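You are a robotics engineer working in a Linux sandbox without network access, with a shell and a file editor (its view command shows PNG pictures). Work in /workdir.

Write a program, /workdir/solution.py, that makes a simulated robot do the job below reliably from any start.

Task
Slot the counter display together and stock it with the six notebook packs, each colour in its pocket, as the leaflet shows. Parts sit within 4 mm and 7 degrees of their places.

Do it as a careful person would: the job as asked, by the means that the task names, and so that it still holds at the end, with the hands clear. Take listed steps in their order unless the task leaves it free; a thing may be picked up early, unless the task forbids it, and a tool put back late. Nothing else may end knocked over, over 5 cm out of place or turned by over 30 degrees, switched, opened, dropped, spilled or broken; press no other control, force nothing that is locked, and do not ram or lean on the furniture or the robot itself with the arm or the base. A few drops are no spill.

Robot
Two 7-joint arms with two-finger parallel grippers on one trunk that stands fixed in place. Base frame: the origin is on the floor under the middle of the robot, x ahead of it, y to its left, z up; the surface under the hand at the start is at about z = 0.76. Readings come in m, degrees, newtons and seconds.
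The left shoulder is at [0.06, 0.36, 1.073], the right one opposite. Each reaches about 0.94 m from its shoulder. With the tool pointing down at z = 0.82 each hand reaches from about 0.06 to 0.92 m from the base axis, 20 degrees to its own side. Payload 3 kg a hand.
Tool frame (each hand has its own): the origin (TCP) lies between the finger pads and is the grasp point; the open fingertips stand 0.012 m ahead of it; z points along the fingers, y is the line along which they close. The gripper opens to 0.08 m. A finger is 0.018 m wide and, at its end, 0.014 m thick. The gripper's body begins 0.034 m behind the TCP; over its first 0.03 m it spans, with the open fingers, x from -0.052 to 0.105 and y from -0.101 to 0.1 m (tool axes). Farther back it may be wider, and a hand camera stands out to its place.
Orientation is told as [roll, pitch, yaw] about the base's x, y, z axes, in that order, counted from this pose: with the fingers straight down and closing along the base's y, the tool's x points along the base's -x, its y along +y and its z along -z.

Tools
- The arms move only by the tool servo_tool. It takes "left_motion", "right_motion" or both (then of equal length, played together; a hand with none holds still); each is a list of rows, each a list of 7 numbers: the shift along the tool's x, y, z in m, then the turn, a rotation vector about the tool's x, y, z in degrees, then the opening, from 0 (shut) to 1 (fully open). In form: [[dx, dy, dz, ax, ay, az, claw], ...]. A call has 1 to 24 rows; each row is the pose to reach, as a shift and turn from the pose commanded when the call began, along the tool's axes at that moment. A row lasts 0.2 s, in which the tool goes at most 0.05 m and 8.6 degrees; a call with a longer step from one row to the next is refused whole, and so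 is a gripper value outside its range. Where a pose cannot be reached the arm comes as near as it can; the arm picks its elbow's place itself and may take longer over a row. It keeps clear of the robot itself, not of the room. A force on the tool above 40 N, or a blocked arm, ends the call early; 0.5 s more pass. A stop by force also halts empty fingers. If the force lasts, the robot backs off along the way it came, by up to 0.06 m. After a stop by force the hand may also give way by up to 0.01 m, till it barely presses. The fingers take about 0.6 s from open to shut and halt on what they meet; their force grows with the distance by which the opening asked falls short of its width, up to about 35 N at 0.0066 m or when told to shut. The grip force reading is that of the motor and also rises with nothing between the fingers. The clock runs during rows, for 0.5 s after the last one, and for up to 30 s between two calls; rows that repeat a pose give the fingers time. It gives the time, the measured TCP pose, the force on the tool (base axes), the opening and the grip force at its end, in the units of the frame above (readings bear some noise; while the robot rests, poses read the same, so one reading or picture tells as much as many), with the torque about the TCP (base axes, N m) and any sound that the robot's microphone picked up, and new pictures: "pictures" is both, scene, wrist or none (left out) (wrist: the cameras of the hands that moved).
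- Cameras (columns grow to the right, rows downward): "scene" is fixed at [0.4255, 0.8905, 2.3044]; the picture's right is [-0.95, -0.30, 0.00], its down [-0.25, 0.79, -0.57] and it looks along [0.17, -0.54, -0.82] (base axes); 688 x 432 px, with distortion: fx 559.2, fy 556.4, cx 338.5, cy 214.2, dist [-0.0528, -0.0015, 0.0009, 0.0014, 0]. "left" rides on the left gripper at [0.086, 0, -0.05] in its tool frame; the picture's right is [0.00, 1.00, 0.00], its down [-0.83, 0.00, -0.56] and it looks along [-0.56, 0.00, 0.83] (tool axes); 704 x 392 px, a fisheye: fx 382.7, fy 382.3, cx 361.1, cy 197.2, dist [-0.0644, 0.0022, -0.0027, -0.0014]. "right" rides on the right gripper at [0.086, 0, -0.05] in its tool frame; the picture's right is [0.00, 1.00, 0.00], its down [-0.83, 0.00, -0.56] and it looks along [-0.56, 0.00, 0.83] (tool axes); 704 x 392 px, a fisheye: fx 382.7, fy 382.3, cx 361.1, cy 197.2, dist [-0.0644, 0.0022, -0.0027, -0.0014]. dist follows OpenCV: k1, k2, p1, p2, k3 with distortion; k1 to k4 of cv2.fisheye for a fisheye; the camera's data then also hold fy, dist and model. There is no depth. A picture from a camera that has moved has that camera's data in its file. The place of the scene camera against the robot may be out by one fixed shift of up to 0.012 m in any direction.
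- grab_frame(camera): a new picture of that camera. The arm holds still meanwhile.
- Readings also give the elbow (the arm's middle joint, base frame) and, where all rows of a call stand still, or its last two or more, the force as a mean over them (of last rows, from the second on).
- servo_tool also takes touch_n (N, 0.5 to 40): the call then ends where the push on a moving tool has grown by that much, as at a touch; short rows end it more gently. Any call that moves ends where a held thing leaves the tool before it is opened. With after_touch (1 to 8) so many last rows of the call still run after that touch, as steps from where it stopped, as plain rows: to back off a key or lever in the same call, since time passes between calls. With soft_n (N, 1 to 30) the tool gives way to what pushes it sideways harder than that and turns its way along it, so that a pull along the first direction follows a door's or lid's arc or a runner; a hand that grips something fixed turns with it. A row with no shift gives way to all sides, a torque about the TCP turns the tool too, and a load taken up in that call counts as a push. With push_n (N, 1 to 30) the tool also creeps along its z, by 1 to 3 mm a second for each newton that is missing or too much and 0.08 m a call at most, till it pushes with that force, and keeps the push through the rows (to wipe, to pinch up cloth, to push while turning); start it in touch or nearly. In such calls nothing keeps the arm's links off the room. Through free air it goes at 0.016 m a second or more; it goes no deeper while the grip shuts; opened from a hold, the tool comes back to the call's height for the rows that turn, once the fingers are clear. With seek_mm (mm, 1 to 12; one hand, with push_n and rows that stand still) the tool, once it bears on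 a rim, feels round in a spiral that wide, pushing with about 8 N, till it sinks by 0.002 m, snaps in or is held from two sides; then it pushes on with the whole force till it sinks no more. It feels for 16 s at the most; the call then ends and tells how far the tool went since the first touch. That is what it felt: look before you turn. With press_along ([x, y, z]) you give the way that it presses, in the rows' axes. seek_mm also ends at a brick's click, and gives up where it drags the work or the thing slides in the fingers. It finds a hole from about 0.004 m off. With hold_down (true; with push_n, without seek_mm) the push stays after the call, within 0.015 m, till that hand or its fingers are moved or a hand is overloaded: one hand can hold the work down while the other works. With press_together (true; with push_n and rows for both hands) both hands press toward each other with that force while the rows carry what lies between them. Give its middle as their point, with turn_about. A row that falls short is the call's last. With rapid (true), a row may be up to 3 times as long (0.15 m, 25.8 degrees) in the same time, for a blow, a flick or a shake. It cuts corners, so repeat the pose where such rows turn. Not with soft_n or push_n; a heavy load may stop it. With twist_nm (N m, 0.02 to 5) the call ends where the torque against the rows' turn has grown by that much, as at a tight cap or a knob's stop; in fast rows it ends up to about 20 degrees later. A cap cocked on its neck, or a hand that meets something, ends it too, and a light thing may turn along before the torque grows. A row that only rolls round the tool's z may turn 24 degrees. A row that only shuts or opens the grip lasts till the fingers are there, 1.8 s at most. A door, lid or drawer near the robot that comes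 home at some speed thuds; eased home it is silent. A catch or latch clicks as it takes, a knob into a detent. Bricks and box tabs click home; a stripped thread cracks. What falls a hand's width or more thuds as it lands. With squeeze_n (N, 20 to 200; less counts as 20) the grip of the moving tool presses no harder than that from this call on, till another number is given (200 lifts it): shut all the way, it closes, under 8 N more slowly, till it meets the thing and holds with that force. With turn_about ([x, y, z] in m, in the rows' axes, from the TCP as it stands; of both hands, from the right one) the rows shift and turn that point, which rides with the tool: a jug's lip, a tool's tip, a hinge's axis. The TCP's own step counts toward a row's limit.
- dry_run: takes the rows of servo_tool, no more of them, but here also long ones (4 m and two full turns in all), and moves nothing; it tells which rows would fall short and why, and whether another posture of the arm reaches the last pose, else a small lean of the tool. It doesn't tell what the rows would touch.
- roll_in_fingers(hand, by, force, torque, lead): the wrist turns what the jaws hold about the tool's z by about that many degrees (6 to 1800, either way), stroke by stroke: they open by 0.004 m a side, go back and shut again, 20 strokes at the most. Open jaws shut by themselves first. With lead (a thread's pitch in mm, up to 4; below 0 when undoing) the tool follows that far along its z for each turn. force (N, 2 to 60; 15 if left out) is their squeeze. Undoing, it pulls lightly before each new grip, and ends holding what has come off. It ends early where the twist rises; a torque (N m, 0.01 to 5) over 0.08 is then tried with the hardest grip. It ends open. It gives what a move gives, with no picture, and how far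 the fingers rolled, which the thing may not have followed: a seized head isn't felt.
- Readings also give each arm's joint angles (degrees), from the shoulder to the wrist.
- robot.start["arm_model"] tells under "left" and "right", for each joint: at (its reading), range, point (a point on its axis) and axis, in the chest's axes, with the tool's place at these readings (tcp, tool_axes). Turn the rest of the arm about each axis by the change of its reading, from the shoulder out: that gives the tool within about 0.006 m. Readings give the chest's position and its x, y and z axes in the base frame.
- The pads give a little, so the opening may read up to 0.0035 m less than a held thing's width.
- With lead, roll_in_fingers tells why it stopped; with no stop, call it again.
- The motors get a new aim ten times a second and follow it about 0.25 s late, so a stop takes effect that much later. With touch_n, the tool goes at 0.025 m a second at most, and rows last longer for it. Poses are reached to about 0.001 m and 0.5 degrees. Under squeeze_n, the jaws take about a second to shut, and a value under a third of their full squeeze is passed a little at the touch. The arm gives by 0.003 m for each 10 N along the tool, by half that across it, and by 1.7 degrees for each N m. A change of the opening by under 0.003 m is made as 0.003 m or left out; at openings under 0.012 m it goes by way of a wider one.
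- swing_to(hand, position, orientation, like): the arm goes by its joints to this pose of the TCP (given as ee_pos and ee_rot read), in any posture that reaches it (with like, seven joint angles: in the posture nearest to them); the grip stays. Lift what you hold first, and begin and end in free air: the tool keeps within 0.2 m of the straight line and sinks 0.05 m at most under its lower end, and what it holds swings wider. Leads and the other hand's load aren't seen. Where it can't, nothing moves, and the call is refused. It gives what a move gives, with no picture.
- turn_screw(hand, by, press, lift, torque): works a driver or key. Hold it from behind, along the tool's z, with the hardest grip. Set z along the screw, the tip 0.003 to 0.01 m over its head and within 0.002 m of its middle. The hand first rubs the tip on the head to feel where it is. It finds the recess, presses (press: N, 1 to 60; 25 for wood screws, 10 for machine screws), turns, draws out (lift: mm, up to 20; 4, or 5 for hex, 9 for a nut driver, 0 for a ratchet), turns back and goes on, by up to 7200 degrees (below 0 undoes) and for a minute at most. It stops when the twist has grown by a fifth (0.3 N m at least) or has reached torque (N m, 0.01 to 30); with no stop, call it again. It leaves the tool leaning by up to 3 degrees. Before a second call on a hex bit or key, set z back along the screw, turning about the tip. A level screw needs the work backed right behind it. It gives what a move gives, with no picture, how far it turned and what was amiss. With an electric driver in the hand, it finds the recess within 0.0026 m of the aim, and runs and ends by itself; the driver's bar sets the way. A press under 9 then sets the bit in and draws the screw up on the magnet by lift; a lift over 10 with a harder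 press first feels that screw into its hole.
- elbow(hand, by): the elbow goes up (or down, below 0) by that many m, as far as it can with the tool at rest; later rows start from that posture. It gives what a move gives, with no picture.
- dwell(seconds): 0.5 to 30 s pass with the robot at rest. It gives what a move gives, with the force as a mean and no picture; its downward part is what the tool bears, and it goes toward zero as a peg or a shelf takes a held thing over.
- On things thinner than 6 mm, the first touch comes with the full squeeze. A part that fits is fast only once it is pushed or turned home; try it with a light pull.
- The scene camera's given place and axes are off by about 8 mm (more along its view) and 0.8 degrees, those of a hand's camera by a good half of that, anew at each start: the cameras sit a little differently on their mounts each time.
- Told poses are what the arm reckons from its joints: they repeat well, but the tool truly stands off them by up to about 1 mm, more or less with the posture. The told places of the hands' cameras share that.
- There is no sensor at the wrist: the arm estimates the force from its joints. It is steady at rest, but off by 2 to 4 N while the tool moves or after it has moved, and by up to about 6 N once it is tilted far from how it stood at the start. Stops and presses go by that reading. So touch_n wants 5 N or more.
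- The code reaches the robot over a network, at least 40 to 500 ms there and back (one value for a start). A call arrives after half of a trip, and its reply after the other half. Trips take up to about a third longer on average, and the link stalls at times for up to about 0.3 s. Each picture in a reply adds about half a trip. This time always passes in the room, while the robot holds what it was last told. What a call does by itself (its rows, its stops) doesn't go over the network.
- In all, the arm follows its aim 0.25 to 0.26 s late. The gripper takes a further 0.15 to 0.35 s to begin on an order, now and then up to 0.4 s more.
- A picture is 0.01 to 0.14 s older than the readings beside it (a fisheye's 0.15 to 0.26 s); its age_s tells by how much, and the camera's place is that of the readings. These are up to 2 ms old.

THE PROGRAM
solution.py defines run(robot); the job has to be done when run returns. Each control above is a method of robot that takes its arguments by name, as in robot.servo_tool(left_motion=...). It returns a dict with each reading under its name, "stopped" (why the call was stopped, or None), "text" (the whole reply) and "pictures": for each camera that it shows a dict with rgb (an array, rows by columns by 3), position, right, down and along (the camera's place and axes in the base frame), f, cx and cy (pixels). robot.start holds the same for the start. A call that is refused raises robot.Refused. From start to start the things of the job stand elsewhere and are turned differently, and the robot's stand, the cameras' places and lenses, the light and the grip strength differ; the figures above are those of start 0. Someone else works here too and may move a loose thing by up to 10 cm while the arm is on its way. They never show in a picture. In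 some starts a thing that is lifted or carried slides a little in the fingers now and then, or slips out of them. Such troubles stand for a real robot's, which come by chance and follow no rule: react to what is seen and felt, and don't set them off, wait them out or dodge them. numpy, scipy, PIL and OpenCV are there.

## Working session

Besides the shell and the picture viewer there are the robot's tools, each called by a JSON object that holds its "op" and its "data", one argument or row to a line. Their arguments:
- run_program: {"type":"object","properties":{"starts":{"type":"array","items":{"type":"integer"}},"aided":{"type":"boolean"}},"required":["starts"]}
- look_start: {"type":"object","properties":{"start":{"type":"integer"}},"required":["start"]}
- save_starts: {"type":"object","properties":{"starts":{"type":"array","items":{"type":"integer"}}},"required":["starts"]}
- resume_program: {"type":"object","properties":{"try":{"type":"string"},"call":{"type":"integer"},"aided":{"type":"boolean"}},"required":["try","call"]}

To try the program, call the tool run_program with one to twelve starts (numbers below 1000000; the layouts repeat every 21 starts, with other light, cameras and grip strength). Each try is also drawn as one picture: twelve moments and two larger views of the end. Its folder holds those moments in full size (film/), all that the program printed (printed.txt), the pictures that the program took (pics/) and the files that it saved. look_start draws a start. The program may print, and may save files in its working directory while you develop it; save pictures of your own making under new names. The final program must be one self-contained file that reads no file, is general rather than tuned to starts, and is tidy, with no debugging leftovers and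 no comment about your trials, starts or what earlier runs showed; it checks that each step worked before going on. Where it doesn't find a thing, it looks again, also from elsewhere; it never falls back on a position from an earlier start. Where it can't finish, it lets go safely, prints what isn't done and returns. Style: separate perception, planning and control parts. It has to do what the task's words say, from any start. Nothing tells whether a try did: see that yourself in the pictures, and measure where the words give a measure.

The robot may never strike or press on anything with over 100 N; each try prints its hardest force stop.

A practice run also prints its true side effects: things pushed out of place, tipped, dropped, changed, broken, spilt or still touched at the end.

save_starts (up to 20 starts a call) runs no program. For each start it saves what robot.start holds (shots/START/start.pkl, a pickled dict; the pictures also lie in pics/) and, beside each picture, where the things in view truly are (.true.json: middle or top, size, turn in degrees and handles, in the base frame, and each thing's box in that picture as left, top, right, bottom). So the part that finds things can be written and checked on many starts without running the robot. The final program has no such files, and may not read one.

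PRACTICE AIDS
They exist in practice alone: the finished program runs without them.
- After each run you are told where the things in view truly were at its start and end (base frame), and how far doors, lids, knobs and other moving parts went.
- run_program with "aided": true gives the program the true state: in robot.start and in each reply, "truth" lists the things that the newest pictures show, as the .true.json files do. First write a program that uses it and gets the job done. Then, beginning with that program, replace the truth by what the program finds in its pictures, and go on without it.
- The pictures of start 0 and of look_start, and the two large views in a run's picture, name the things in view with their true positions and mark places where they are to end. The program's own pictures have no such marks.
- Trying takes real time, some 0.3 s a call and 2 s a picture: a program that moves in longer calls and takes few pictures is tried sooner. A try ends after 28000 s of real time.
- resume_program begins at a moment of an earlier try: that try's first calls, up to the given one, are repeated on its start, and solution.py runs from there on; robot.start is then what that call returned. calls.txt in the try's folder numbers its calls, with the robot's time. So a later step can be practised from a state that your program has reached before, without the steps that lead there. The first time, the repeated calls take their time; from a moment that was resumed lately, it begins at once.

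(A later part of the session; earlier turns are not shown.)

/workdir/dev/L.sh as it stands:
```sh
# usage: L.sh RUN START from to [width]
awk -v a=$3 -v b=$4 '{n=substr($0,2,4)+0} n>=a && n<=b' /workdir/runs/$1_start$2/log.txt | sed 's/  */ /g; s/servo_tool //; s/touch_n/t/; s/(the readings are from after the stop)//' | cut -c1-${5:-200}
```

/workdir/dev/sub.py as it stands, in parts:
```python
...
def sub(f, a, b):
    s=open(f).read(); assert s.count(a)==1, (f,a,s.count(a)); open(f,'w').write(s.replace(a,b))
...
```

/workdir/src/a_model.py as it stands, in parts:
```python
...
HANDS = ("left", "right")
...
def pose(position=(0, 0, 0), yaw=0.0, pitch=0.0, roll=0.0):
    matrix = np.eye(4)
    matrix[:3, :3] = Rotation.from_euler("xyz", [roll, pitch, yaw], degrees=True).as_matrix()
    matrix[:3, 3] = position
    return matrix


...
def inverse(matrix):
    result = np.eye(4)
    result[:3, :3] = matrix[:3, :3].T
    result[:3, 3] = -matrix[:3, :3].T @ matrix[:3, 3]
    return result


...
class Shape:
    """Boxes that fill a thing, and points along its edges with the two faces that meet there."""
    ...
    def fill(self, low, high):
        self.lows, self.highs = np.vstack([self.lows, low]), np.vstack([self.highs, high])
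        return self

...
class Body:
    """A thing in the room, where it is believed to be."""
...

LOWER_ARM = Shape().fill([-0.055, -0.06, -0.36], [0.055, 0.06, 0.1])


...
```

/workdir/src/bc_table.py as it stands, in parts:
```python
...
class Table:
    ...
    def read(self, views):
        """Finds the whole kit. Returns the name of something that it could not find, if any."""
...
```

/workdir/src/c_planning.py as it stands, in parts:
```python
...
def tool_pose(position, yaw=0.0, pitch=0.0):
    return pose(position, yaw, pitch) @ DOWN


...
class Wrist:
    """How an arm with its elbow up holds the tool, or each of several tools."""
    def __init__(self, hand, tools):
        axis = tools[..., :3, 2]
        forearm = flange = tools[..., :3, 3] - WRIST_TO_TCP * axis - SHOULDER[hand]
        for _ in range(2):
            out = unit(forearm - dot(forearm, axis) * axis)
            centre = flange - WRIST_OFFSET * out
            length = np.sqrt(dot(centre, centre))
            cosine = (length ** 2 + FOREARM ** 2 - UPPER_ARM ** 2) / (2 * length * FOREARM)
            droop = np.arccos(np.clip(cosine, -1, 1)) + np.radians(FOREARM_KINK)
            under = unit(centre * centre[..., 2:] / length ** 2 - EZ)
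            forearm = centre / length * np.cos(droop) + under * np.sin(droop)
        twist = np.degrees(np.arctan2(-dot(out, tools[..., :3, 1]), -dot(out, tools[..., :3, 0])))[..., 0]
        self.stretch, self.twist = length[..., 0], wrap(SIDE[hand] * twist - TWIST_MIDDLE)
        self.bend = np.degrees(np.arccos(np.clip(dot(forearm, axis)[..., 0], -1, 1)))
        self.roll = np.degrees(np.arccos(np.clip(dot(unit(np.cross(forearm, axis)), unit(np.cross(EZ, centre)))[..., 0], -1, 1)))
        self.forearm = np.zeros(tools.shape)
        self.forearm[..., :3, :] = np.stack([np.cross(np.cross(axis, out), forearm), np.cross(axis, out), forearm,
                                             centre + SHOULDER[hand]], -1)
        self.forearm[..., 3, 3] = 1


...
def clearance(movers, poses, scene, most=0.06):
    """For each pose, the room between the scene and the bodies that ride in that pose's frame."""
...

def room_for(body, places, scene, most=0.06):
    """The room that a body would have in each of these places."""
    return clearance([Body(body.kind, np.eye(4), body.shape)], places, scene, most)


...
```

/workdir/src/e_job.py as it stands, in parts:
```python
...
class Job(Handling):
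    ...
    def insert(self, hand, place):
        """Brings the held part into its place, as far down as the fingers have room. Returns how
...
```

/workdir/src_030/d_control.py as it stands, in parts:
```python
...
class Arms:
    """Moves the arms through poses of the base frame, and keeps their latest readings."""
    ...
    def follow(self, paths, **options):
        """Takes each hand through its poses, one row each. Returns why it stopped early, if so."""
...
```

{"op": "resume_program", "data": {
  "try": "031_start32",
  "call": 122
}}

```text
start 32: the program ran to its end; ended at 308 s after 1 calls; force stops 0; side effects: show plinth is still touched; picture: runs/032_start32/film.png
truly, at the start (base frame, m): display plinth middle [0.808, -0.111, 0.773], turned 93.0 degrees; stepped side panel middle [0.782, 0.231, 0.842], turned -92.0 degrees; stepped side panel middle [0.822, 0.229, 0.842], turned -92.0 degrees; stepped side panel middle [0.862, 0.228, 0.842], turned -92.0 degrees; price board middle [0.622, 0.226, 0.788], turned -92.0 degrees; low cross board middle [0.702, 0.224, 0.803], turned -92.0 degrees; high cross board middle [0.742, 0.223, 0.818], turned -92.0 degrees; tall cross board middle [0.902, 0.218, 0.833], turned -92.0 degrees; low riser middle [0.654, -0.058, 0.775], turned 88.0 degrees; low riser middle [0.542, 0.038, 0.775], turned -16.0 degrees; tall riser middle [0.587, -0.308, 0.79], turned 66.0 degrees; tall riser middle [0.624, -0.162, 0.79], turned 9.0 degrees; blue notebook pack middle [0.73, -0.474, 0.839], turned -91.0 degrees; orange notebook pack middle [0.792, -0.345, 0.839], turned -91.0 degrees; red notebook pack middle [0.672, -0.343, 0.839], turned -91.0 degrees; green notebook pack middle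 [0.79, -0.475, 0.839], turned -91.0 degrees
truly, at the end (base frame, m): display plinth middle [0.529, -0.089, 0.773], turned 154.0 degrees; stepped side panel middle [0.782, 0.231, 0.842], turned -92.0 degrees; stepped side panel middle [0.822, 0.229, 0.842], turned -92.0 degrees; stepped side panel middle [0.862, 0.228, 0.842], turned -92.0 degrees; price board middle [0.622, 0.226, 0.788], turned -92.0 degrees; low cross board middle [0.702, 0.224, 0.803], turned -92.0 degrees; high cross board middle [0.742, 0.223, 0.818], turned -92.0 degrees; tall cross board middle [0.902, 0.218, 0.833], turned -92.0 degrees; low riser middle [0.492, 0.277, 0.775], turned 0.0 degrees; low riser middle [0.489, 0.178, 0.775], turned 0.0 degrees; tall riser middle [0.54, -0.448, 0.79], turned -180.0 degrees; tall riser middle [0.439, -0.349, 0.79], turned 0.0 degrees; blue notebook pack middle [0.73, -0.474, 0.839], turned -91.0 degrees; orange notebook pack middle [0.792, -0.345, 0.839], turned -91.0 degrees; red notebook pack middle [0.672, -0.343, 0.839], turned -91.0 degrees; green notebook pack middle [0.79, -0.475, 0.839], turned -91.0 degrees
left_ee_pos [0.5753, 0.0082, 0.7853]
left_ee_rot [-0.3, 0.6, -115.3]
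left_joint angles [55.5, 40.8, -21.4, 108.3, 23.1, 35.6, -95.6]
left_elbow [0.2349, 0.159, 1.2619]
right_ee_pos [0.4827, -0.1829, 0.7854]
right_ee_rot [0.0, 0.4, 62.8]
right_joint angles [48.8, 22.6, -21.4, 142.7, 25.9, 18.1, -58.8]
right_elbow [0.2089, -0.2351, 1.3351]
time_s: 307.3
left_ee_pos: [0.5753, 0.0082, 0.7853]
left_ee_rot: [-0.3, 0.6, -115.3]
left_contact_force: [1.1, -0.6, 2.1]
left_mean force: [2.18, 0.29, 1.91]
left_wrist_torque: [0.08, 0.01, 0.03]
left_gripper_width: 0.0
left_gripper_force: 26.0
left_joint angles: [55.5, 40.8, -21.4, 108.3, 23.1, 35.6, -95.6]
left_elbow: [0.2349, 0.159, 1.2619]
right_ee_pos: [0.4827, -0.1829, 0.7854]
right_ee_rot: [0.0, 0.4, 62.8]
right_contact_force: [-1.7, -1.7, 1.9]
right_mean force: [-2.33, -3.74, 2.56]
right_wrist_torque: [0.07, 0.04, -0.01]
right_gripper_width: 0.0
right_gripper_force: 30.8
right_joint angles: [48.8, 22.6, -21.4, 142.7, 25.9, 18.1, -58.8]
right_elbow: [0.2089, -0.2351, 1.3351]
left joints allow a turn about the tool's z of: [160.0, 0.0]
right joints allow a turn about the tool's z of: [0.0, -210.0]
the right forearm leant on something, up to 42 N
chest position: [-0.0001, -0.0001, 1.0731]
chest axes: [[1.0, 0.0, 0.0], [0.0, 1.0, 0.0], [0.0, 0.0, 1.0]]
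hardest press of base, trunk or arm so far: 40 N
stops so far: 1
stopped in row 10 (right hand): the arm was blocked (forearm on the other arm); the commanded pose is now the measured one
```

```bash
cd /workdir && cat > dev/fk.py <<'E'
import pickle,glob,numpy as np
from scipy.spatial.transform import Rotation as R
AM=pickle.load(open(sorted(glob.glob('/workdir/shots/*/start.pkl'))[0],'rb'))['arm_model']
def fk(h,q):
    m=AM[h]; T=np.eye(4); pts=[]; axes=[]
    for p,a,q0,qi in zip(m['point'],m['axis'],m['at'],q):
        p=np.array(p); a=np.array(a)/np.linalg.norm(a)
        pts.append(T[:3,:3]@p+T[:3,3]+[0,0,1.073]); axes.append(T[:3,:3]@a)
        S=np.eye(4); S[:3,:3]=R.from_rotvec(a*np.radians(qi-q0)).as_matrix(); S[:3,3]=p-S[:3,:3]@p; T=T@S
    pts.append(T[:3,:3]@m['tcp']+T[:3,3]+[0,0,1.073])
    return np.array(pts),np.array(axes)
E
python - <<'E'
import sys; sys.path.insert(0,'/workdir/dev')
from fk import *
np.set_printoptions(precision=3,suppress=True)
for h,q in (('left',[55.5, 40.8, -21.4, 108.3, 23.1, 35.6, -95.6]),('right',[48.8, 22.6, -21.4, 142.7, 25.9, 18.1, -58.8])):
    p,a=fk(h,q); print(h); print(np.c_[p[:7],a]); print(p[7])
E
ls runs/032_start32/ runs/032_start32/pics
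```

```text
left
[[ 0.06   0.36   1.073  0.     0.    -1.   ]
 [ 0.06   0.36   1.073  0.824  0.566  0.   ]
 [ 0.177  0.19   1.312 -0.37   0.538 -0.757]
 [ 0.235  0.159  1.262  0.611  0.755  0.238]
 [ 0.492  0.036  0.992 -0.548  0.186  0.815]
 [ 0.492  0.036  0.992  0.338  0.941  0.012]
 [ 0.575  0.007  0.885 -0.001 -0.013  1.   ]]
[0.575 0.009 0.785]
right
[[ 0.06  -0.36   1.073  0.     0.     1.   ]
 [ 0.06  -0.36   1.073 -0.752  0.659  0.   ]
 [ 0.14  -0.269  1.365  0.253  0.289  0.923]
 [ 0.209 -0.235  1.335 -0.479  0.867 -0.14 ]
 [ 0.396 -0.188  0.993  0.308  0.016 -0.951]
 [ 0.396 -0.188  0.993 -0.071  0.997 -0.006]
 [ 0.483 -0.182  0.885 -0.002 -0.006 -1.   ]]
[ 0.483 -0.183  0.785]
runs/032_start32/:
calls.txt
film
film.png
pics
printed.txt
solution.py

runs/032_start32/pics:
154_scene.json
154_scene.png
```

View /workdir/runs/032_start32/pics/154_scene.png

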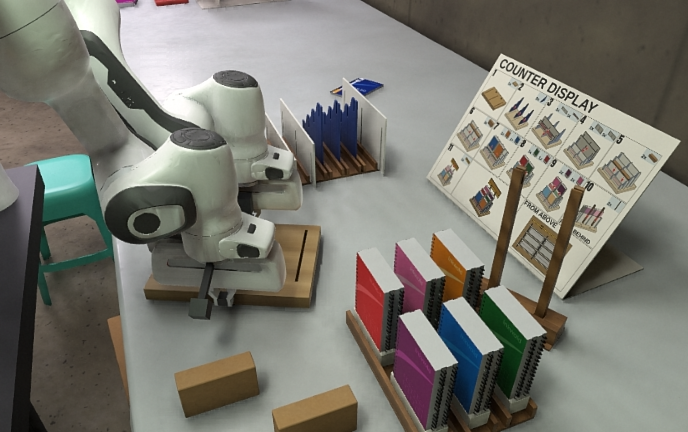

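```bash
cd /workdir && bash dev/L.sh 031 47 85 150 260; echo; bash dev/L.sh 031 44 60 135 260 | grep -E "carr|press|drag"; echo; grep -h "press_together" runs/02[78]*/log.txt runs/031_start{35,38,42,48}/log.txt | sed 's/  */ /g; s/servo_tool //' | cut -c1-200 | head -70
```

```text
[ 88 218.4] . {'t': 10} l [0.5289 0.1301 0.7854] F[-2.7, -1.7, -0.1] w0.0 r [ 0.5189 -0.1121 0.7863] F[-1.0, -0.9, 1.2] w0.0
[ 89 221.5] . {'push_n': 12, 'press_together': True} l [0.5283 0.1156 0.7861] F[-2.3, 8.0, -1.2] w0.0 r [ 0.5199 -0.1004 0.7863] F[-1.2, -15.8, 2.8] w0.0
[ 90 226.3] . {'push_n': 12, 'press_together': True} l [0.6277 0.0557 0.7852] F[12.1, 4.6, -6.6] w0.0 r [ 0.4381 -0.0482 0.7829] F[-12.9, -6.3, -3.6] w0.0
[ 97 241.0] carried to (531.2 3.7 760.0 | -0.00 0.00 -59.02)
[ 97 241.0] carry (531.2 3.7 760.0 | -0.00 0.00 -59.02) (530.0 -0.0 760.0 | -0.00 -0.00 -90.00)
[ 99 249.3] unwind left [6.3, -35.3, -36.5, 148.0, -22.6, 63.3, -14.5] -> [8.0, -36.3, -38.2, 148.0, -24.0, 64.0, -13.6] 1.6s
[ 101 251.8] unwind right [34.9, -57.9, -57.8, 145.2, -46.8, 79.5, 5.6] -> [13.4, -39.0, -42.8, 147.5, -27.9, 65.8, -10.1] 1.4s
[ 106 266.3] . {'t': 10} l [0.4816 0.1546 0.7865] F[-1.5, -0.9, -0.6] w0.0 r [ 0.5812 -0.1471 0.7856] F[-0.7, -1.1, 0.7] w0.0
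[ 107 269.3] . {'push_n': 12, 'press_together': True} l [0.485 0.1436 0.7863] F[-8.1, 10.8, 4.7] w0.0 r [ 0.5777 -0.136 0.7861] F[4.5, -10.7, 0.0] w0.0
[ 108 270.6] . {'push_n': 12, 'press_together': True} STOP row 4 (left hand): the force on the tool passed its limit at l [0.4903 0.1449 0.7852] F[-0.6, -1.8, -2.1] w0.0 r [ 0.5723 -0.1389 0.7858] F[-0.3, -1.4, 0.1] w0.0
[ 114 282.6] carried to (528.8 3.3 760.0 | -0.00 0.00 -61.96)
[ 114 282.6] carry (528.8 3.3 760.0 | -0.00 0.00 -61.96) (530.0 -0.0 760.0 | -0.00 -0.00 -90.00)
[ 117 290.1] unwind left [15.4, -39.9, -44.4, 147.1, -29.1, 66.8, -8.9] -> [14.2, -39.3, -43.5, 147.3, -28.2, 66.3, -9.6] 0.8s
[ 119 291.9] unwind right [15.2, -39.4, -44.1, 147.0, -28.7, 66.5, -9.4] -> [13.4, -38.8, -42.8, 147.3, -27.6, 66.0, -10.4] 0.9s
[ 123 305.6] . {'t': 10} l [0.4864 0.157 0.7865] F[-0.7, -3.5, -2.6] w0.0 r [ 0.5711 -0.1502 0.7862] F[-0.1, -0.2, 1.6] w0.0
[ 124 308.6] . {'push_n': 12, 'press_together': True} l [0.49 0.1449 0.7861] F[-7.0, 10.3, 2.1] w0.0 r [ 0.5679 -0.1392 0.7862] F[2.4, -9.9, 1.6] w0.0
[ 125 311.4] . {'push_n': 12, 'press_together': True} STOP row 11 (left hand): the force on the tool passed its limit a l [0.5446 0.1481 0.7863] F[0.2, 2.5, -1.0] w0.0028 r [ 0.5148 -0.1452 0.7848] F[-1.1, 0.1, 0.6] w0.0
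[ 132 325.6] confirm plinth True (-0.01 1.02 -0.00 | 0.00 0.00 -0.03) sup 0.97
[ 132 325.6] carried to (526.3 2.4 760.0 | -0.00 0.00 -83.52)
[ 132 325.6] carry (526.3 2.4 760.0 | -0.00 0.00 -83.52) (530.0 -0.0 760.0 | -0.00 -0.00 -90.00)
[ 134 331.7] unwind left [18.0, -41.4, -46.5, 146.8, -30.9, 67.9, -7.6] -> [8.6, -36.4, -38.5, 147.7, -24.3, 64.5, -13.1] 1.1s
[ 136 333.7] unwind right [19.3, -42.8, -47.6, 147.1, -32.7, 68.4, -6.5] -> [13.4, -39.0, -42.8, 147.5, -27.9, 66.0, -10.3] 1.0s
[ 140 347.1] . {'t': 10} l [0.5087 0.1563 0.7858] F[-2.4, -1.5, -1.6] w0.0 r [ 0.5441 -0.1512 0.7863] F[-0.4, -1.2, -0.3] w0.0
[ 141 350.1] . {'push_n': 12, 'press_together': True} l [0.5109 0.1442 0.7865] F[-3.7, 9.6, 0.5] w0.0 r [ 0.5429 -0.1412 0.7863] F[0.1, -14.5, 2.9] w0.0
[ 142 351.7] . {'push_n': 12, 'press_together': True} l [0.5302 0.1431 0.7842] F[-2.6, 12.6, -4.1] w0.0 r [ 0.5308 -0.1441 0.785 ] F[2.3, -13.8, 1.3] w0.0
[ 148 364.0] carried to (529.3 0.9 760.0 | -0.00 0.00 -88.68)
[ 148 364.0] ===== calibrate

[ 68 166.5] drag plinth right 20 (704.7 -72.4 798.0 | 0.00 0.00 90.00) (435.5 -53.3 798.0 | 0.00 0.00 90.00)
[ 75 188.5] . {'push_n': 16, 'press_along': [2.168404344971009e-19, 0.003490651415223732, 0.9999939076577904]} r [ 0.4393 -0.0529 0.7986] F[7.5, -0.9, 16.7] w0.0
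[ 79 194.8] dragged to (525.5 -64.6 760.0 | 0.00 0.00 82.22)
[ 79 194.8] carry (525.5 -64.6 760.0 | 0.00 0.00 82.22) (530.0 -60.0 760.0 | -0.00 0.00 24.81)
[ 89 226.9] . {'push_n': 12, 'press_together': True} l [0.5452 0.0783 0.7858] F[0.8, 14.7, 1.9] w0.0 r [ 0.5048 -0.2137 0.7861] F[-1.4, -8.9, 3.2] w0.0
[ 90 229.9] . {'push_n': 12, 'press_together': True} l [0.6228 0.0492 0.7846] F[8.4, 9.8, -4.6] w0.0 r [ 0.4324 -0.1753 0.7833] F[-7.6, -9.9, -1.2] w0.0
[ 96 243.5] carried to (528.8 -60.3 760.0 | -0.00 0.00 51.25)
[ 96 243.5] carry (528.8 -60.3 760.0 | -0.00 0.00 51.25) (530.0 -60.0 760.0 | -0.00 -0.00 -17.93)
[ 106 271.5] . {'push_n': 12, 'press_together': True} STOP row 4 (left hand): the arm was blocked (hand on the other ar l [0.4431 0.0061 0.786 ] F[0.9, -0.5, -1.0] w0.0 r [ 0.6175 -0.1387 0.7868] F[0.6, 0.7, -0.5] w0.0
[ 107 272.7] . {'push_n': 12, 'press_together': True} STOP row 3 (left hand): the arm was blocked (hand on the other ar l [0.4448 0.0041 0.7851] F[0.5, -0.3, -1.2] w0.0 r [ 0.6158 -0.1453 0.7869] F[1.4, -0.3, 0.3] w0.0
[ 114 287.1] carried to (528.7 -59.7 760.0 | -0.00 0.00 51.48)
[ 114 287.1] carry (528.7 -59.7 760.0 | -0.00 0.00 51.48) (530.0 -60.0 760.0 | -0.00 0.00 -17.82)
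[ 125 314.9] . {'push_n': 12, 'press_together': True} STOP row 4 (right hand): the arm was blocked (forearm on the othe l [0.4426 0.006 0.786 ] F[0.3, -0.9, -0.5] w0.0 r [ 0.6173 -0.1363 0.7867] F[1.0, -1.1, 0.8] w0.0
[ 126 316.1] . {'push_n': 12, 'press_together': True} STOP row 3 (right hand): the arm was blocked (forearm on the othe l [0.4449 0.0048 0.7847] F[0.4, -1.2, 0.0] w0.0 r [ 0.6152 -0.1427 0.7866] F[0.7, -1.3, 0.1] w0.0
[ 133 330.7] carried to (529.1 -60.1 760.0 | -0.00 0.00 51.52)
[ 133 330.7] carry (529.1 -60.1 760.0 | -0.00 0.00 51.52) (530.0 -60.0 760.0 | -0.00 -0.00 -17.80)

[ 73 176.3] . {'push_n': 12, 'press_together': True} l [0.5642 0.0653 0.7859] F[0.1, 14.8, 3.2] w0.0 r [ 0.5147 -0.2241 0.7851] F[-2.8, -8.8, 0.7] w0.0
[ 74 178.0] . {'push_n': 12, 'press_together': True} l [0.5374 0.0683 0.7838] F[1.0, 12.3, 0.5] w0.0 r [ 0.5364 -0.2254 0.7831] F[-1.5, -11.4, -6.6] w0.0
[ 95 212.1] . {'push_n': 12, 'press_together': True} l [0.5476 0.0673 0.7853] F[-1.4, 10.9, 0.7] w0.0 r [ 0.5196 -0.1525 0.7868] F[-4.8, -13.0, 2.8] w0.0
[ 96 217.2] . {'push_n': 12, 'press_together': True} l [0.4362 0.019 0.782 ] F[-13.3, 4.7, -4.4] w0.0 r [ 0.6231 -0.1007 0.7866] F[9.7, -6.4, -4.0] w0.0
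[ 97 218.2] . {'push_n': 12, 'press_together': True} l [0.4329 0.0144 0.7822] F[-10.7, 4.6, -5.5] w0.0 r [ 0.6261 -0.0951 0.7864] F[8.9, -6.7, -3.3] w0.0
[ 108 239.0] . {'push_n': 12, 'press_together': True} l [0.5514 0.1194 0.7861] F[5.0, 11.0, -1.0] w0.0 r [ 0.4486 -0.162 0.7845] F[-3.6, -11.5, 3.2] w0.0
[ 109 241.7] . {'push_n': 12, 'press_together': True} l [0.4745 0.1081 0.7843] F[-1.2, 12.1, 0.8] w0.0 r [ 0.5146 -0.1901 0.7836] F[1.9, -11.3, -4.1] w0.0
[ 108 230.0] . {'push_n': 12, 'press_together': True} l [0.541 0.0735 0.7857] F[-0.8, 14.3, 2.4] w0.0 r [ 0.5562 -0.2258 0.7854] F[0.7, -8.8, 1.2] w0.0
[ 109 231.6] . {'push_n': 12, 'press_together': True} l [0.5094 0.0731 0.7843] F[-0.9, 10.8, -1.3] w0.0 r [ 0.5769 -0.2193 0.7837] F[1.8, -10.5, -0.7] w0.0
[ 87 190.2] . {'push_n': 12, 'press_together': True} l [0.5334 0.0843 0.7863] F[-5.1, 13.6, 2.2] w0.0 r [ 0.5718 -0.2043 0.786 ] F[-1.1, -10.0, 2.2] w0.0
[ 88 191.6] . {'push_n': 12, 'press_together': True} l [0.548 0.0858 0.7844] F[-2.2, 11.2, -1.2] w0.0 r [ 0.5477 -0.2054 0.7849] F[3.5, -11.8, -0.2] w0.0
[ 196 486.0] . {'push_n': 12, 'press_together': True} l [0.5596 0.1644 0.7866] F[3.6, 13.6, 0.9] w0.0 r [ 0.5159 -0.1203 0.7856] F[-1.6, -9.3, 2.6] w0.0
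[ 197 487.7] . {'push_n': 12, 'press_together': True} l [0.5348 0.1677 0.7853] F[3.0, 13.8, -1.9] w0.0 r [ 0.5367 -0.1208 0.7846] F[-0.6, -12.7, -3.6] w0.0
[ 61 144.6] . {'push_n': 12, 'press_together': True} l [0.5772 0.0728 0.7858] F[7.7, 6.2, 0.4] w0.0 r [ 0.4414 -0.1058 0.7863] F[-10.1, -12.1, 4.1] w0.0
[ 62 149.5] . {'push_n': 12, 'press_together': True} l [0.4306 0.0366 0.7835] F[-2.5, 12.1, 0.5] w0.0 r [ 0.5319 -0.1653 0.7848] F[3.9, -11.0, -4.6] w0.0
[ 63 150.3] . {'push_n': 12, 'press_together': True} l [0.425 0.0311 0.7833] F[-3.8, 11.5, 0.4] w0.0 r [ 0.5378 -0.1647 0.7848] F[5.0, -10.9, -5.3] w0.0
[ 87 204.7] . {'push_n': 12, 'press_together': True} l [0.4974 0.056 0.786 ] F[-3.1, 11.9, 4.8] w0.0 r [ 0.5687 -0.1539 0.7857] F[2.3, -11.4, -0.3] w0.0
[ 88 208.0] . {'push_n': 12, 'press_together': True} l [0.436 0.0079 0.7827] F[-9.8, 9.9, 0.9] w0.0 r [ 0.625 -0.1079 0.785 ] F[9.1, -8.5, -5.4] w0.0
[ 100 231.2] . {'push_n': 12, 'press_together': True} l [0.5531 0.109 0.7861] F[7.1, 9.1, -0.4] w0.0 r [ 0.419 -0.1542 0.7854] F[-7.5, -10.3, 2.1] w0.0
[ 101 234.4] . {'push_n': 12, 'press_together': True} l [0.4579 0.0931 0.7845] F[0.4, 13.1, -0.7] w0.0 r [ 0.4963 -0.2016 0.7832] F[0.7, -11.6, -5.2] w0.0
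[ 154 368.9] . {'push_n': 12, 'press_together': True} l [ 0.4649 -0.0069 0.7852] F[-10.0, 6.3, 1.7] w0.0 r [ 0.6281 -0.1412 0.7857] F[8.5, -6.7, -2.6] w0.0
[ 155 374.2] . {'push_n': 12, 'press_together': True} l [0.5573 0.0428 0.7839] F[1.4, 10.7, -2.2] w0.0 r [ 0.5019 -0.1619 0.7837] F[-0.7, -12.4, -3.4] w0.0
[ 156 375.3] . {'push_n': 12, 'press_together': True} l [0.5622 0.0418 0.7839] F[1.7, 11.3, -2.7] w0.0 r [ 0.4968 -0.1599 0.7839] F[-3.7, -13.6, -0.9] w0.0
[ 167 399.4] . {'push_n': 12, 'press_together': True} l [0.3907 0.0052 0.7858] F[-9.6, 3.9, 3.3] w0.0 r [ 0.6632 -0.1228 0.786 ] F[10.9, -8.5, -1.2] w0.0
[ 168 404.7] . {'push_n': 12, 'press_together': True} l [0.5269 0.0957 0.7834] F[-1.5, 10.8, -4.2] w0.0 r [ 0.5307 -0.2077 0.7855] F[0.3, -12.3, 1.4] w0.0
[ 169 406.0] . {'push_n': 12, 'press_together': True} l [0.5446 0.0951 0.784 ] F[0.2, 11.4, -4.6] w0.0 r [ 0.5142 -0.2065 0.7856] F[1.6, -13.8, -0.3] w0.0
[ 240 458.6] . {'push_n': 12, 'press_together': True} l [0.4553 0.154 0.7854] F[-8.8, 9.3, 1.7] w0.0 r [ 0.6267 -0.0764 0.7856] F[5.0, -9.8, -0.2] w0.0
[ 241 461.4] . {'push_n': 12, 'press_together': True} STOP row 12 (left hand): the force on the tool passed its limit at 40 N (the readings are from after the stop); the commanded l [0.5034 0.1726 0.7
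[ 253 483.2] . {'push_n': 12, 'press_together': True} l [0.4983 0.1728 0.7855] F[-3.0, 10.9, 2.7] w0.0 r [ 0.5618 -0.1078 0.7851] F[2.4, -13.8, 1.7] w0.0
[ 254 484.6] . {'push_n': 12, 'press_together': True} l [0.5174 0.1763 0.7837] F[-2.2, 11.6, -1.4] w0.0 r [ 0.5415 -0.1105 0.7841] F[3.9, -11.6, -0.9] w0.0
[ 279 530.6] . {'push_n': 12, 'press_together': True} l [0.5134 0.1764 0.7862] F[-2.7, 10.6, 3.3] w0.0 r [ 0.545 -0.1097 0.7852] F[0.9, -12.2, 1.8] w0.0
[ 280 532.2] . {'push_n': 12, 'press_together': True} l [0.5294 0.177 0.7847] F[-1.9, 13.6, 0.5] w0.0 r [ 0.5289 -0.1108 0.7842] F[-1.7, -11.6, 1.8] w0.0
[ 69 177.2] . {'push_n': 12, 'press_together': True} STOP row 5 (left hand): the arm was blocked (forearm on the other arm); the commanded pose is now the measured one l [0.5495 0.1203 0.7855] F[0.1, 
[ 70 178.5] . {'push_n': 12, 'press_together': True} STOP row 4 (right hand): the arm was blocked (forearm on the other arm); the commanded pose is now the measured one l [0.5529 0.1175 0.7836] F[-0.4
[ 87 212.5] . {'push_n': 12, 'press_together': True} STOP row 4 (right hand): the arm was blocked (forearm on the other arm); the commanded pose is now the measured one l [0.5532 0.1059 0.7846] F[-1.3
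[ 88 213.9] . {'push_n': 12, 'press_together': True} STOP row 3 (right hand): the arm was blocked (forearm on the other arm); the commanded pose is now the measured one l [0.5554 0.1038 0.7837] F[-0.5
[ 110 264.4] . {'push_n': 12, 'press_together': True} STOP row 5 (right hand): the arm was blocked (forearm on the other arm); the commanded pose is now the measured one l [0.5502 0.1035 0.7848] F[-0.
[ 111 265.8] . {'push_n': 12, 'press_together': True} STOP row 4 (right hand): the arm was blocked (forearm on the other arm); the commanded pose is now the measured one l [0.5521 0.1009 0.7835] F[0.1
[ 144 334.6] . {'push_n': 12, 'press_together': True} STOP row 5 (right hand): the arm was blocked (forearm on the other arm); the commanded pose is now the measured one l [0.55 0.103 0.7845] F[-1.1, 
[ 145 335.9] . {'push_n': 12, 'press_together': True} STOP row 3 (right hand): the arm was blocked (forearm on the other arm); the commanded pose is now the measured one l [0.5518 0.1016 0.7824] F[-0.
[ 163 379.4] . {'push_n': 12, 'press_together': True} l [0.5461 0.1006 0.7859] F[-4.4, 10.7, 3.4] w0.0 r [ 0.5391 -0.1143 0.7861] F[-2.3, -13.9, 2.9] w0.0
[ 164 384.2] . {'push_n': 12, 'press_together': True} l [0.6192 0.0531 0.7841] F[10.8, 8.0, -3.7] w0.0 r [ 0.4325 -0.0564 0.7832] F[-10.5, -9.0, -5.3] w0.0
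[ 184 427.8] . {'push_n': 12, 'press_together': True} l [0.4789 0.1404 0.7854] F[-3.2, 8.5, 1.2] w0.0 r [ 0.5808 -0.1352 0.7864] F[4.9, -13.0, -0.3] w0.0
[ 185 429.3] . {'push_n': 12, 'press_together': True} STOP row 4 (left hand): the force on the tool passed its limit at 40 N (the readings are from after the stop); the commanded l [0.4853 0.1438 0.78
[ 211 485.4] . {'push_n': 12, 'press_together': True} l [0.4842 0.1444 0.7863] F[-5.4, 9.7, 2.3] w0.0 r [ 0.5683 -0.1373 0.7853] F[1.9, -12.6, 0.1] w0.0
[ 212 486.7] . {'push_n': 12, 'press_together': True} STOP row 3 (left hand): the force on the tool passed its limit at 40 N (the readings are from after the stop); the commanded l [0.4868 0.1461 0.78
[ 233 535.7] . {'push_n': 12, 'press_together': True} l [0.4571 0.1325 0.7854] F[-4.2, 8.2, 2.8] w0.0 r [ 0.5907 -0.1209 0.7859] F[7.0, -11.4, -0.2] w0.0
[ 234 538.7] . {'push_n': 12, 'press_together': True} l [0.5315 0.1427 0.7839] F[-0.9, 12.2, -3.3] w0.0 r [ 0.5271 -0.1439 0.7835] F[-1.2, -13.9, -3.0] w0.0
[ 74 198.3] . {'push_n': 12, 'press_together': True} l [0.5413 0.0672 0.7853] F[5.8, 12.8, 0.3] w0.0 r [ 0.4203 -0.2006 0.786 ] F[-3.2, -9.2, 3.2] w0.0
[ 75 200.6] . {'push_n': 12, 'press_together': True} l [0.4861 0.0547 0.7846] F[4.7, 12.4, 0.3] w0.0 r [ 0.4472 -0.2361 0.7838] F[-3.0, -12.2, -3.7] w0.0
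[ 86 223.0] . {'push_n': 12, 'press_together': True} l [0.5607 0.043 0.7855] F[2.0, 10.4, 0.1] w0.0 r [ 0.5812 -0.2514 0.7859] F[-0.1, -12.7, 1.0] w0.0
[ 87 224.7] . {'push_n': 12, 'press_together': True} l [0.5375 0.045 0.7845] F[2.1, 14.0, -0.1] w0.0 r [ 0.6029 -0.2437 0.7853] F[1.2, -12.8, -1.2] w0.0
[ 196 392.4] . {'push_n': 12, 'press_together': True} l [0.6113 0.0561 0.7862] F[0.5, 14.3, 3.4] w0.0 r [ 0.5419 -0.243 0.7863] F[2.0, -9.8, 1.1] w0.0
[ 197 395.3] . {'push_n': 12, 'press_together': True} l [0.5319 0.0866 0.7834] F[-2.8, 11.3, -2.3] w0.0 r [ 0.6021 -0.2128 0.7848] F[4.3, -9.9, -3.1] w0.0
[ 104 254.3] . {'push_n': 12, 'press_together': True} l [0.4885 0.1876 0.7857] F[-2.6, 8.9, 3.8] w0.0 r [ 0.5543 -0.0923 0.7861] F[1.1, -13.0, 1.5] w0.0
[ 105 256.6] . {'push_n': 12, 'press_together': True} l [0.5301 0.1938 0.7843] F[-1.8, 13.6, -1.0] w0.0 r [ 0.5292 -0.0944 0.7846] F[3.4, -13.8, 1.0] w0.0
[ 52 142.5] . {'push_n': 12, 'press_together': True} l [0.414 0.1509 0.7855] F[-10.0, 6.1, 2.8] w0.0 r [ 0.6337 -0.053 0.7863] F[7.3, -10.4, 1.2] w0.0
[ 53 147.2] . {'push_n': 12, 'press_together': True} l [0.5431 0.2038 0.7833] F[-0.5, 13.3, -2.1] w0.0 r [ 0.5123 -0.0955 0.7851] F[-0.8, -13.6, 0.1] w0.0
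[ 70 188.9] . {'push_n': 12, 'press_together': True} l [0.5097 0.1948 0.7857] F[-2.4, 11.1, 3.4] w0.0 r [ 0.5468 -0.0957 0.7862] F[-0.4, -13.7, 3.3] w0.0
[ 71 190.6] . {'push_n': 12, 'press_together': True} l [0.5294 0.1919 0.7841] F[-2.9, 12.6, -1.6] w0.0 r [ 0.5308 -0.1009 0.7847] F[0.9, -11.3, -1.0] w0.0
[ 66 195.9] . {'push_n': 12, 'press_together': True} l [0.547 0.0746 0.7866] F[6.9, 10.0, 0.2] w0.0 r [ 0.4204 -0.1034 0.7857] F[-7.4, -5.6, 3.1] w0.0
[ 67 201.3] . {'push_n': 12, 'press_together': True} l [0.43 0.0288 0.7839] F[-3.9, 9.8, -1.9] w0.0 r [ 0.5295 -0.1673 0.7842] F[3.5, -13.0, -5.2] w0.0
[ 68 202.6] . {'push_n': 12, 'press_together': True} l [0.4265 0.0247 0.7836] F[-5.2, 10.9, -1.9] w0.0 r [ 0.5354 -0.1666 0.7844] F[4.5, -11.4, -4.5] w0.0
[ 84 251.1] . {'push_n': 12, 'press_together': True} l [0.4942 0.0559 0.7858] F[-4.2, 9.8, 3.9] w0.0 r [ 0.5638 -0.149 0.7859] F[2.4, -14.1, -0.3] w0.0
[ 85 255.0] . {'push_n': 12, 'press_together': True} l [0.4367 0.0107 0.7833] F[-5.3, 6.5, -2.0] w0.0 r [ 0.6197 -0.1052 0.7845] F[4.6, -6.5, -2.9] w0.0
[ 102 302.8] . {'push_n': 12, 'press_together': True} l [0.549 0.1103 0.7866] F[5.0, 12.0, 1.9] w0.0 r [ 0.4158 -0.1529 0.7854] F[-3.2, -10.7, 2.5] w0.0
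[ 103 306.6] . {'push_n': 12, 'press_together': True} l [0.4587 0.0934 0.7848] F[1.2, 11.4, -2.2] w0.0 r [ 0.4954 -0.2012 0.7841] F[1.0, -13.8, -5.1] w0.0
[ 83 200.3] . {'push_n': 12, 'press_together': True} l [0.5349 0.0616 0.7861] F[7.9, 11.0, 0.0] w0.0 r [ 0.4007 -0.1999 0.7858] F[-4.1, -8.2, 3.3] w0.0
[ 84 202.6] . {'push_n': 12, 'press_together': True} l [0.4847 0.0534 0.7851] F[3.5, 10.7, 1.2] w0.0 r [ 0.4359 -0.2361 0.7839] F[-2.8, -10.4, -3.0] w0.0
[ 99 240.2] . {'push_n': 12, 'press_together': True} l [0.565 0.035 0.786] F[1.9, 14.1, 1.1] w0.0 r [ 0.567 -0.2636 0.7864] F[0.3, -9.7, 1.0] w0.0
```

```bash
cd /workdir && python dev/why.py 031_start32:439; bash dev/L.sh 031 32 360 448 200
```

```text
== 031_start32 439 price board (540.3 227.5 766.0 | -3.66 0.02 -92.21) snags 0 held {}
plinth (531.9 -91.5 760.0 | 0.00 -0.00 -92.82) [('board rack', '(679.8 222.1 760.0 | 0.00 -0.00 -92.20)'), ('pack rack', '(730.6 -408.3 760.0 | 0.00 -0.00 -90.98)'), ('post stand', '(897.7 -370.9 760.0 | 0.00 0.00 117.40)'), ('tall riser', '(440.0 -348.3 760.0 | 0.00 0.00 0.00)'), ('tall riser', '(540.0 -448.3 760.0 | 0.00 0.00 180.00)'), ('low riser', '(440.0 151.7 760.0 | 0.00 0.00 90.00)'), ('low riser', '(465.0 326.7 760.0 | 0.00 0.00 90.00)')]
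all 1900
reach 349
table only 322
room (0,) 0
room (0, 0.015, 0.03) 0
room (0, 0.015, 0.03, 0.065) 0
ways 0
direct 0 takers 68
[ 360 843.3] part panel True (-0.56 0.20 -0.14 | 0.15 -0.02 -0.04) sup 0.68
[ 360 843.3] ===== fit panel
[ 360 843.3] slide board rack (0.00 -85.00 -0.00 | 0.00 0.00 0.00)
[ 362 848.2] confirm low riser True (-0.93 -0.89 -0.00 | 0.00 -0.00 -0.11) sup 0.77
[ 365 855.3] . {'t': 8.0} l [0.4895 0.1758 0.7775] F[1.2, 0.2, 3.3] w0.041
[ 370 861.0] close_on low riser left (0.0 0.0 18.0 | 0.00 0.00 -180.00) tool (489.1 175.8 778.0 | -0.00 0.00 179.89) True w 0.0295
[ 370 861.0] lift low riser left
[ 371 863.1] put_down low riser (440.0 151.7 760.0 | 0.00 0.00 90.00)
[ 373 871.0] . {'t': 8.0} l [0.4403 0.1516 0.7781] F[0.1, -0.4, 8.0] w0.0295
[ 373 871.0] lower 37.0 left 2.5
[ 378 879.8] confirm low riser True (3.19 0.08 -0.00 | -0.00 0.00 0.04) sup 0.81
[ 381 886.7] . {'t': 8.0} l [0.4936 0.2769 0.7779] F[1.6, -0.9, 3.0] w0.0407
[ 383 889.1] close_on low riser left (0.0 0.0 18.0 | 0.00 0.00 0.00) tool (493.2 276.8 778.0 | -0.00 0.00 0.04) True w 0.0295
[ 383 889.1] lift low riser left
[ 384 891.2] put_down low riser (465.0 326.7 760.0 | 0.00 0.00 90.00)
[ 386 899.3] . {'t': 8.0} STOP row 20 (left hand): touch l [0.4659 0.3265 0.7778] F[0.3, 1.0, 4.6] w0.0295
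[ 386 899.3] lower 37.0 left 1.6
[ 392 910.8] confirm board rack True (-1.54 -0.99 0.00 | 0.00 0.00 -0.10) sup 0.84
[ 392 910.8] part price board True (0.10 0.54 -0.00 | 0.63 -0.00 -0.03) sup 0.89
[ 395 917.5] . {'t': 8.0} l [0.6236 0.2263 0.8099] F[1.1, 1.7, 2.6] w0.0151
[ 397 919.6] close_on price board left (0.0 0.0 44.0 | 0.00 0.00 0.00) tool (623.9 226.5 810.0 | -0.49 -0.00 -92.03) True w 0.0038
[ 406 937.7] part panel True (0.97 0.50 0.00 | 0.25 -0.00 -0.07) sup 0.68
[ 409 945.8] . {'t': 8.0} l [0.7793 0.1699 0.8984] F[3.1, 0.6, 3.3] w0.0148
[ 411 948.5] close_on panel left (56.7 0.0 133.0 | 0.00 0.00 -180.00) tool (779.3 169.6 899.0 | 0.42 0.00 87.64) True w 0.004
[ 411 948.5] lift panel left
[ 419 968.3] held True moved (-0.37 0.39 2.10 | 0.15 0.10 -0.00) disp (0.04 -0.01 -0.10 | 0.04 -0.07 0.00) rel (110.7 -10.7 75.0 | 0.22 2.54 90.21) sup 0.68 0.75
[ 421 973.3] . {'t': 8} l [ 0.5786 -0.2043 0.9218] F[1.4, 0.8, 2.2] w0.004
[ 423 973.3] held True moved (0.85 0.57 0.08 | 0.17 -0.24 -0.03) disp (0.06 0.01 -0.05 | 0.05 -0.08 0.01) rel (109.9 -9.3 33.3 | 0.26 2.31 90.13) sup 0.84 0.79
[ 428 980.2] . {'t': 6} STOP row 6 (left hand): touch l [ 0.5774 -0.2054 0.919 ] F[0.5, 0.8, 3.9] w0.004
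[ 428 980.2] lower 17.3 left 13.7
[ 430 988.2] . {'t': 6} STOP row 12 (left hand): touch l [ 0.578 -0.2046 0.9097] F[0.4, 1.9, 1.4] w0.004
[ 430 988.2] lower 12.8 left 4.4
[ 432 994.5] . {'t': 6} l [ 0.5776 -0.2047 0.9052] F[1.9, 1.4, 2.2] w0.004
[ 432 994.5] lower 3.7 left -0.1
[ 434 998.5] . {'t': 8.0} STOP row 10 (left hand): touch l [ 0.5718 -0.2046 0.9008] F[1.2, 0.7, 3.2] w0.004
[ 434 998.5] lower 10.5 left 5.5
[ 434 998.5] inserted, height 2.0 drop 0.0
[ 439 1003.2] part panel True (-0.02 0.04 0.05 | 0.21 -0.12 0.15) sup 0.71
[ 439 1003.2] ===== fit price board
[ 439 1003.2] Trouble: the price board cannot be gripped where it is
[ 439 1003.2] RECOVER
[ 443 1009.8] ===== fit price board
[ 443 1009.8] Trouble: the price board cannot be gripped where it is
[ 443 1009.8] RECOVER
[ 447 1014.8] ===== fit price board
[ 447 1014.8] Trouble: the price board cannot be gripped where it is
[ 447 1014.8] RECOVER
[ 448 1016.5] ===== fit price board
[ 448 1016.5] Trouble: the price board cannot be gripped where it is
[ 448 1016.5] RECOVER
[ 448 1016.5] ===== fit price board
[ 448 1016.5] Trouble: the price board cannot be gripped where it is
```

```bash
cd /workdir && cat > solution.py <<'E'
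def run(robot):
    s = robot.start
    print(s['text'][:1400])
    robot.grab_frame(camera='scene')
E
```

```text
(no output)
```

{"op": "resume_program", "data": {
  "try": "031_start47",
  "call": 108
}}

```text
start 47: the program ran to its end; ended at 271 s after 1 calls; force stops 1, the hardest at 40 N; side effects: show plinth is still touched; picture: runs/033_start47/film.png
truly, at the start (base frame, m): display plinth middle [0.76, -0.041, 0.773], turned -2.0 degrees; stepped side panel middle [0.787, 0.345, 0.842], turned -81.0 degrees; stepped side panel middle [0.826, 0.351, 0.842], turned -81.0 degrees; stepped side panel middle [0.866, 0.357, 0.842], turned -81.0 degrees; price board middle [0.63, 0.312, 0.788], turned -81.0 degrees; low cross board middle [0.709, 0.324, 0.803], turned -81.0 degrees; high cross board middle [0.749, 0.33, 0.818], turned -81.0 degrees; tall cross board middle [0.907, 0.355, 0.833], turned -81.0 degrees; low riser middle [0.423, 0.194, 0.775], turned 13.0 degrees; low riser middle [0.593, -0.221, 0.775], turned 64.0 degrees; tall riser middle [0.516, 0.028, 0.79], turned -176.0 degrees; tall riser middle [0.47, -0.376, 0.79], turned 51.0 degrees; blue notebook pack middle [0.742, -0.389, 0.839], turned -93.0 degrees; orange notebook pack middle [0.808, -0.262, 0.839], turned -93.0 degrees; red notebook pack middle [0.688, -0.257, 0.839], turned -93.0 degrees; green notebook pack middle [0.802, -0.392, 0.839], turned -93.0 degrees
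truly, at the end (base frame, m): display plinth middle [0.527, 0.002, 0.773], turned -62.0 degrees; stepped side panel middle [0.787, 0.345, 0.842], turned -81.0 degrees; stepped side panel middle [0.826, 0.351, 0.842], turned -81.0 degrees; stepped side panel middle [0.866, 0.357, 0.842], turned -81.0 degrees; price board middle [0.63, 0.312, 0.788], turned -81.0 degrees; low cross board middle [0.709, 0.324, 0.803], turned -81.0 degrees; high cross board middle [0.749, 0.33, 0.818], turned -81.0 degrees; tall cross board middle [0.907, 0.355, 0.833], turned -81.0 degrees; low riser middle [0.389, 0.258, 0.775], turned 90.0 degrees; low riser middle [0.391, -0.289, 0.775], turned -90.0 degrees; tall riser middle [0.512, 0.31, 0.79], turned 180.0 degrees; tall riser middle [0.47, -0.376, 0.79], turned 51.0 degrees; blue notebook pack middle [0.742, -0.389, 0.839], turned -93.0 degrees; orange notebook pack middle [0.808, -0.262, 0.839], turned -93.0 degrees; red notebook pack middle [0.688, -0.257, 0.839], turned -93.0 degrees; green notebook pack middle [0.802, -0.392, 0.839], turned -93.0 degrees
time_s: 270.6
left_ee_pos: [0.4902, 0.1447, 0.7851]
left_ee_rot: [-0.2, 0.3, -61.2]
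left_contact_force: [-0.6, -1.8, -2.1]
left_wrist_torque: [0.24, -0.04, -0.02]
left_gripper_width: 0.0
left_gripper_force: 0.3
left_joint angles: [41.8, 23.5, -12.7, 139.0, 15.6, 19.2, -46.0]
left_elbow: [0.2211, 0.2411, 1.3311]
right_ee_pos: [0.5722, -0.1388, 0.7858]
right_ee_rot: [0.1, 0.2, 118.0]
right_contact_force: [-0.3, -1.4, 0.1]
right_wrist_torque: [0.26, -0.1, -0.11]
right_gripper_width: 0.0
right_gripper_force: 20.8
right_joint angles: [54.9, 35.2, -29.3, 122.5, 33.5, 30.3, -117.5]
right_elbow: [0.2311, -0.186, 1.2901]
left joints allow a turn about the tool's z of: [220.0, -200.0]
right joints allow a turn about the tool's z of: [250.0, -150.0]
chest position: [-0.0001, 0.0, 1.0731]
chest axes: [[1.0, 0.0, 0.0001], [0.0, 1.0, -0.0001], [-0.0001, 0.0001, 1.0]]
stops so far: 1, the hardest at 40 N
stopped in row 4 (left hand): the force on the tool passed its limit at 40 N (the readings are from after the stop); the commanded pose is now the measured one
```

```bash
cd /workdir && cp -r src src_031 && cat dev/sub.py && python - <<'E'
exec(open('/workdir/dev/sub.py').read())
sub(A,'''LOWER_ARM = Shape().fill([-0.055, -0.06, -0.36], [0.055, 0.06, 0.1])
''','''LOWER_ARM = (Shape()                            # from the wrist, with y toward the other arm
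             .fill([-0.055, -0.06, -0.36], [0.055, 0.06, 0.1])
             .fill([-0.05, 0.06, -0.2], [0.05, 0.13, 0.055]))
''')
sub(C,'''        self.forearm = np.zeros(tools.shape)
        self.forearm[..., :3, :] = np.stack([np.cross(np.cross(axis, out), forearm), np.cross(axis, out), forearm,
                                             centre + SHOULDER[hand]], -1)
''','''        self.forearm, inward = np.zeros(tools.shape), SIDE[hand] * np.cross(axis, out)
        self.forearm[..., :3, :] = np.stack([np.cross(inward, forearm), inward, forearm, centre + SHOULDER[hand]], -1)
''')
sub(C,'''def room_for(body, places, scene, most=0.06):''','''def arm_room(hand, tools, scene):
    """The room that the forearm has, with the tool in each of these poses."""
    return clearance([Body("forearm", np.eye(4), LOWER_ARM)], Wrist(hand, np.array(tools)).forearm, scene, 0.02)


def arms_apart(tools):
    """The room between the two arms, for each pair of their tools' poses."""
    links = [((Body("forearm", np.eye(4), LOWER_ARM), Wrist(hand, tools[hand]).forearm),
              (Body("palm", np.eye(4), PALM), tools[hand])) for hand in HANDS]
    return np.min([clearance([left], np.linalg.inv(at_right) @ at_left, [right], 0.1)
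                   for (left, at_left), (right, at_right) in itertools.product(*links)], axis=0)


def room_for(body, places, scene, most=0.06):''')
E
cat > dev/t20.py <<'E'
import sys; sys.path.insert(0,'/workdir/dev')
from lib import *
def t(l,r,ly,ry,tag):
    print(tag, arms_apart({'left':tool_pose((*l,0.786),ly)[None],'right':tool_pose((*r,0.786),ry)[None]}))
t((0.5753,0.0082),(0.4827,-0.1829),-115,63,'BLOCK')
t((0.555,0.0341),(0.5119,-0.1936),-100,80,'BLOCK')
t((0.5547,0.0405),(0.5142,-0.1949),-100,80,'BLOCK')
t((0.4431,0.0061),(0.6175,-0.1387),-40,140,'BLOCK')
t((0.5495,0.1203),(0.54,-0.115),-90,90,'BLOCK?')
t((0.4902,0.1447),(0.5722,-0.1388),-61,118,'F40')
t((0.5476,0.0673),(0.5196,-0.1525),-97,83,'ok')
t((0.4329,0.0144),(0.6261,-0.0951),-30,150,'ok')
t((0.6277,0.0557),(0.4381,-0.0482),-150,30,'ok')
t((0.5622,0.0418),(0.4968,-0.1599),-108,72,'ok')
t((0.5374,0.0683),(0.5364,-0.2254),-90,90,'ok')
E
python dev/t20.py
```

```text
T='/workdir/src/bc_table.py'
A,B,S,C,D,J=['/workdir/src/'+n+'.py' for n in ('a_model','b_perception','bb_search','c_planning','d_control','e_job')]
def sub(f, a, b):
    s=open(f).read(); assert s.count(a)==1, (f,a,s.count(a)); open(f,'w').write(s.replace(a,b))
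def between(f, a, b, new):
    s=open(f).read(); assert s.count(a)==1,(a,s.count(a)); i=s.index(a); j=s.index(b,i) if b else len(s); open(f,'w').write(s[:i]+new+s[j:])
BLOCK [0.0303]
BLOCK [0.0262]
BLOCK [0.0309]
BLOCK [0.0012]
BLOCK? [0.0236]
F40 [0.0971]
ok [0.017]
ok [-0.0186]
ok [-0.0177]
ok [0.0243]
ok [0.078]
```

```bash
cd /workdir && cat src/a_model.py src/b_perception.py src/bb_search.py src/bc_table.py src/c_planning.py src/d_control.py > solution.py && cat >> solution.py <<'E'
def run(robot):
    np.set_printoptions(precision=4, suppress=True)
    arms = Arms(robot); c = pose((0.5312, 0.0037, 0.76))
    def show(tag):
        s = arms.state
        print(tag, s['stopped'], *[f"{h[0]} {s[h+'_ee_pos']} F{s[h+'_contact_force']} q{s[h+'_joint angles']}" for h in HANDS], [l for l in s['text'].split('\n') if 'leant' in l or 'short' in l])
    show('start')
    for k in range(8):
        arms.follow({h: [c @ pose(yaw=-a) @ inverse(c) @ arms.aim[h] for a in (1.3, 2.6)] for h in HANDS})
        show(k)
E
```

```text
(no output)
```

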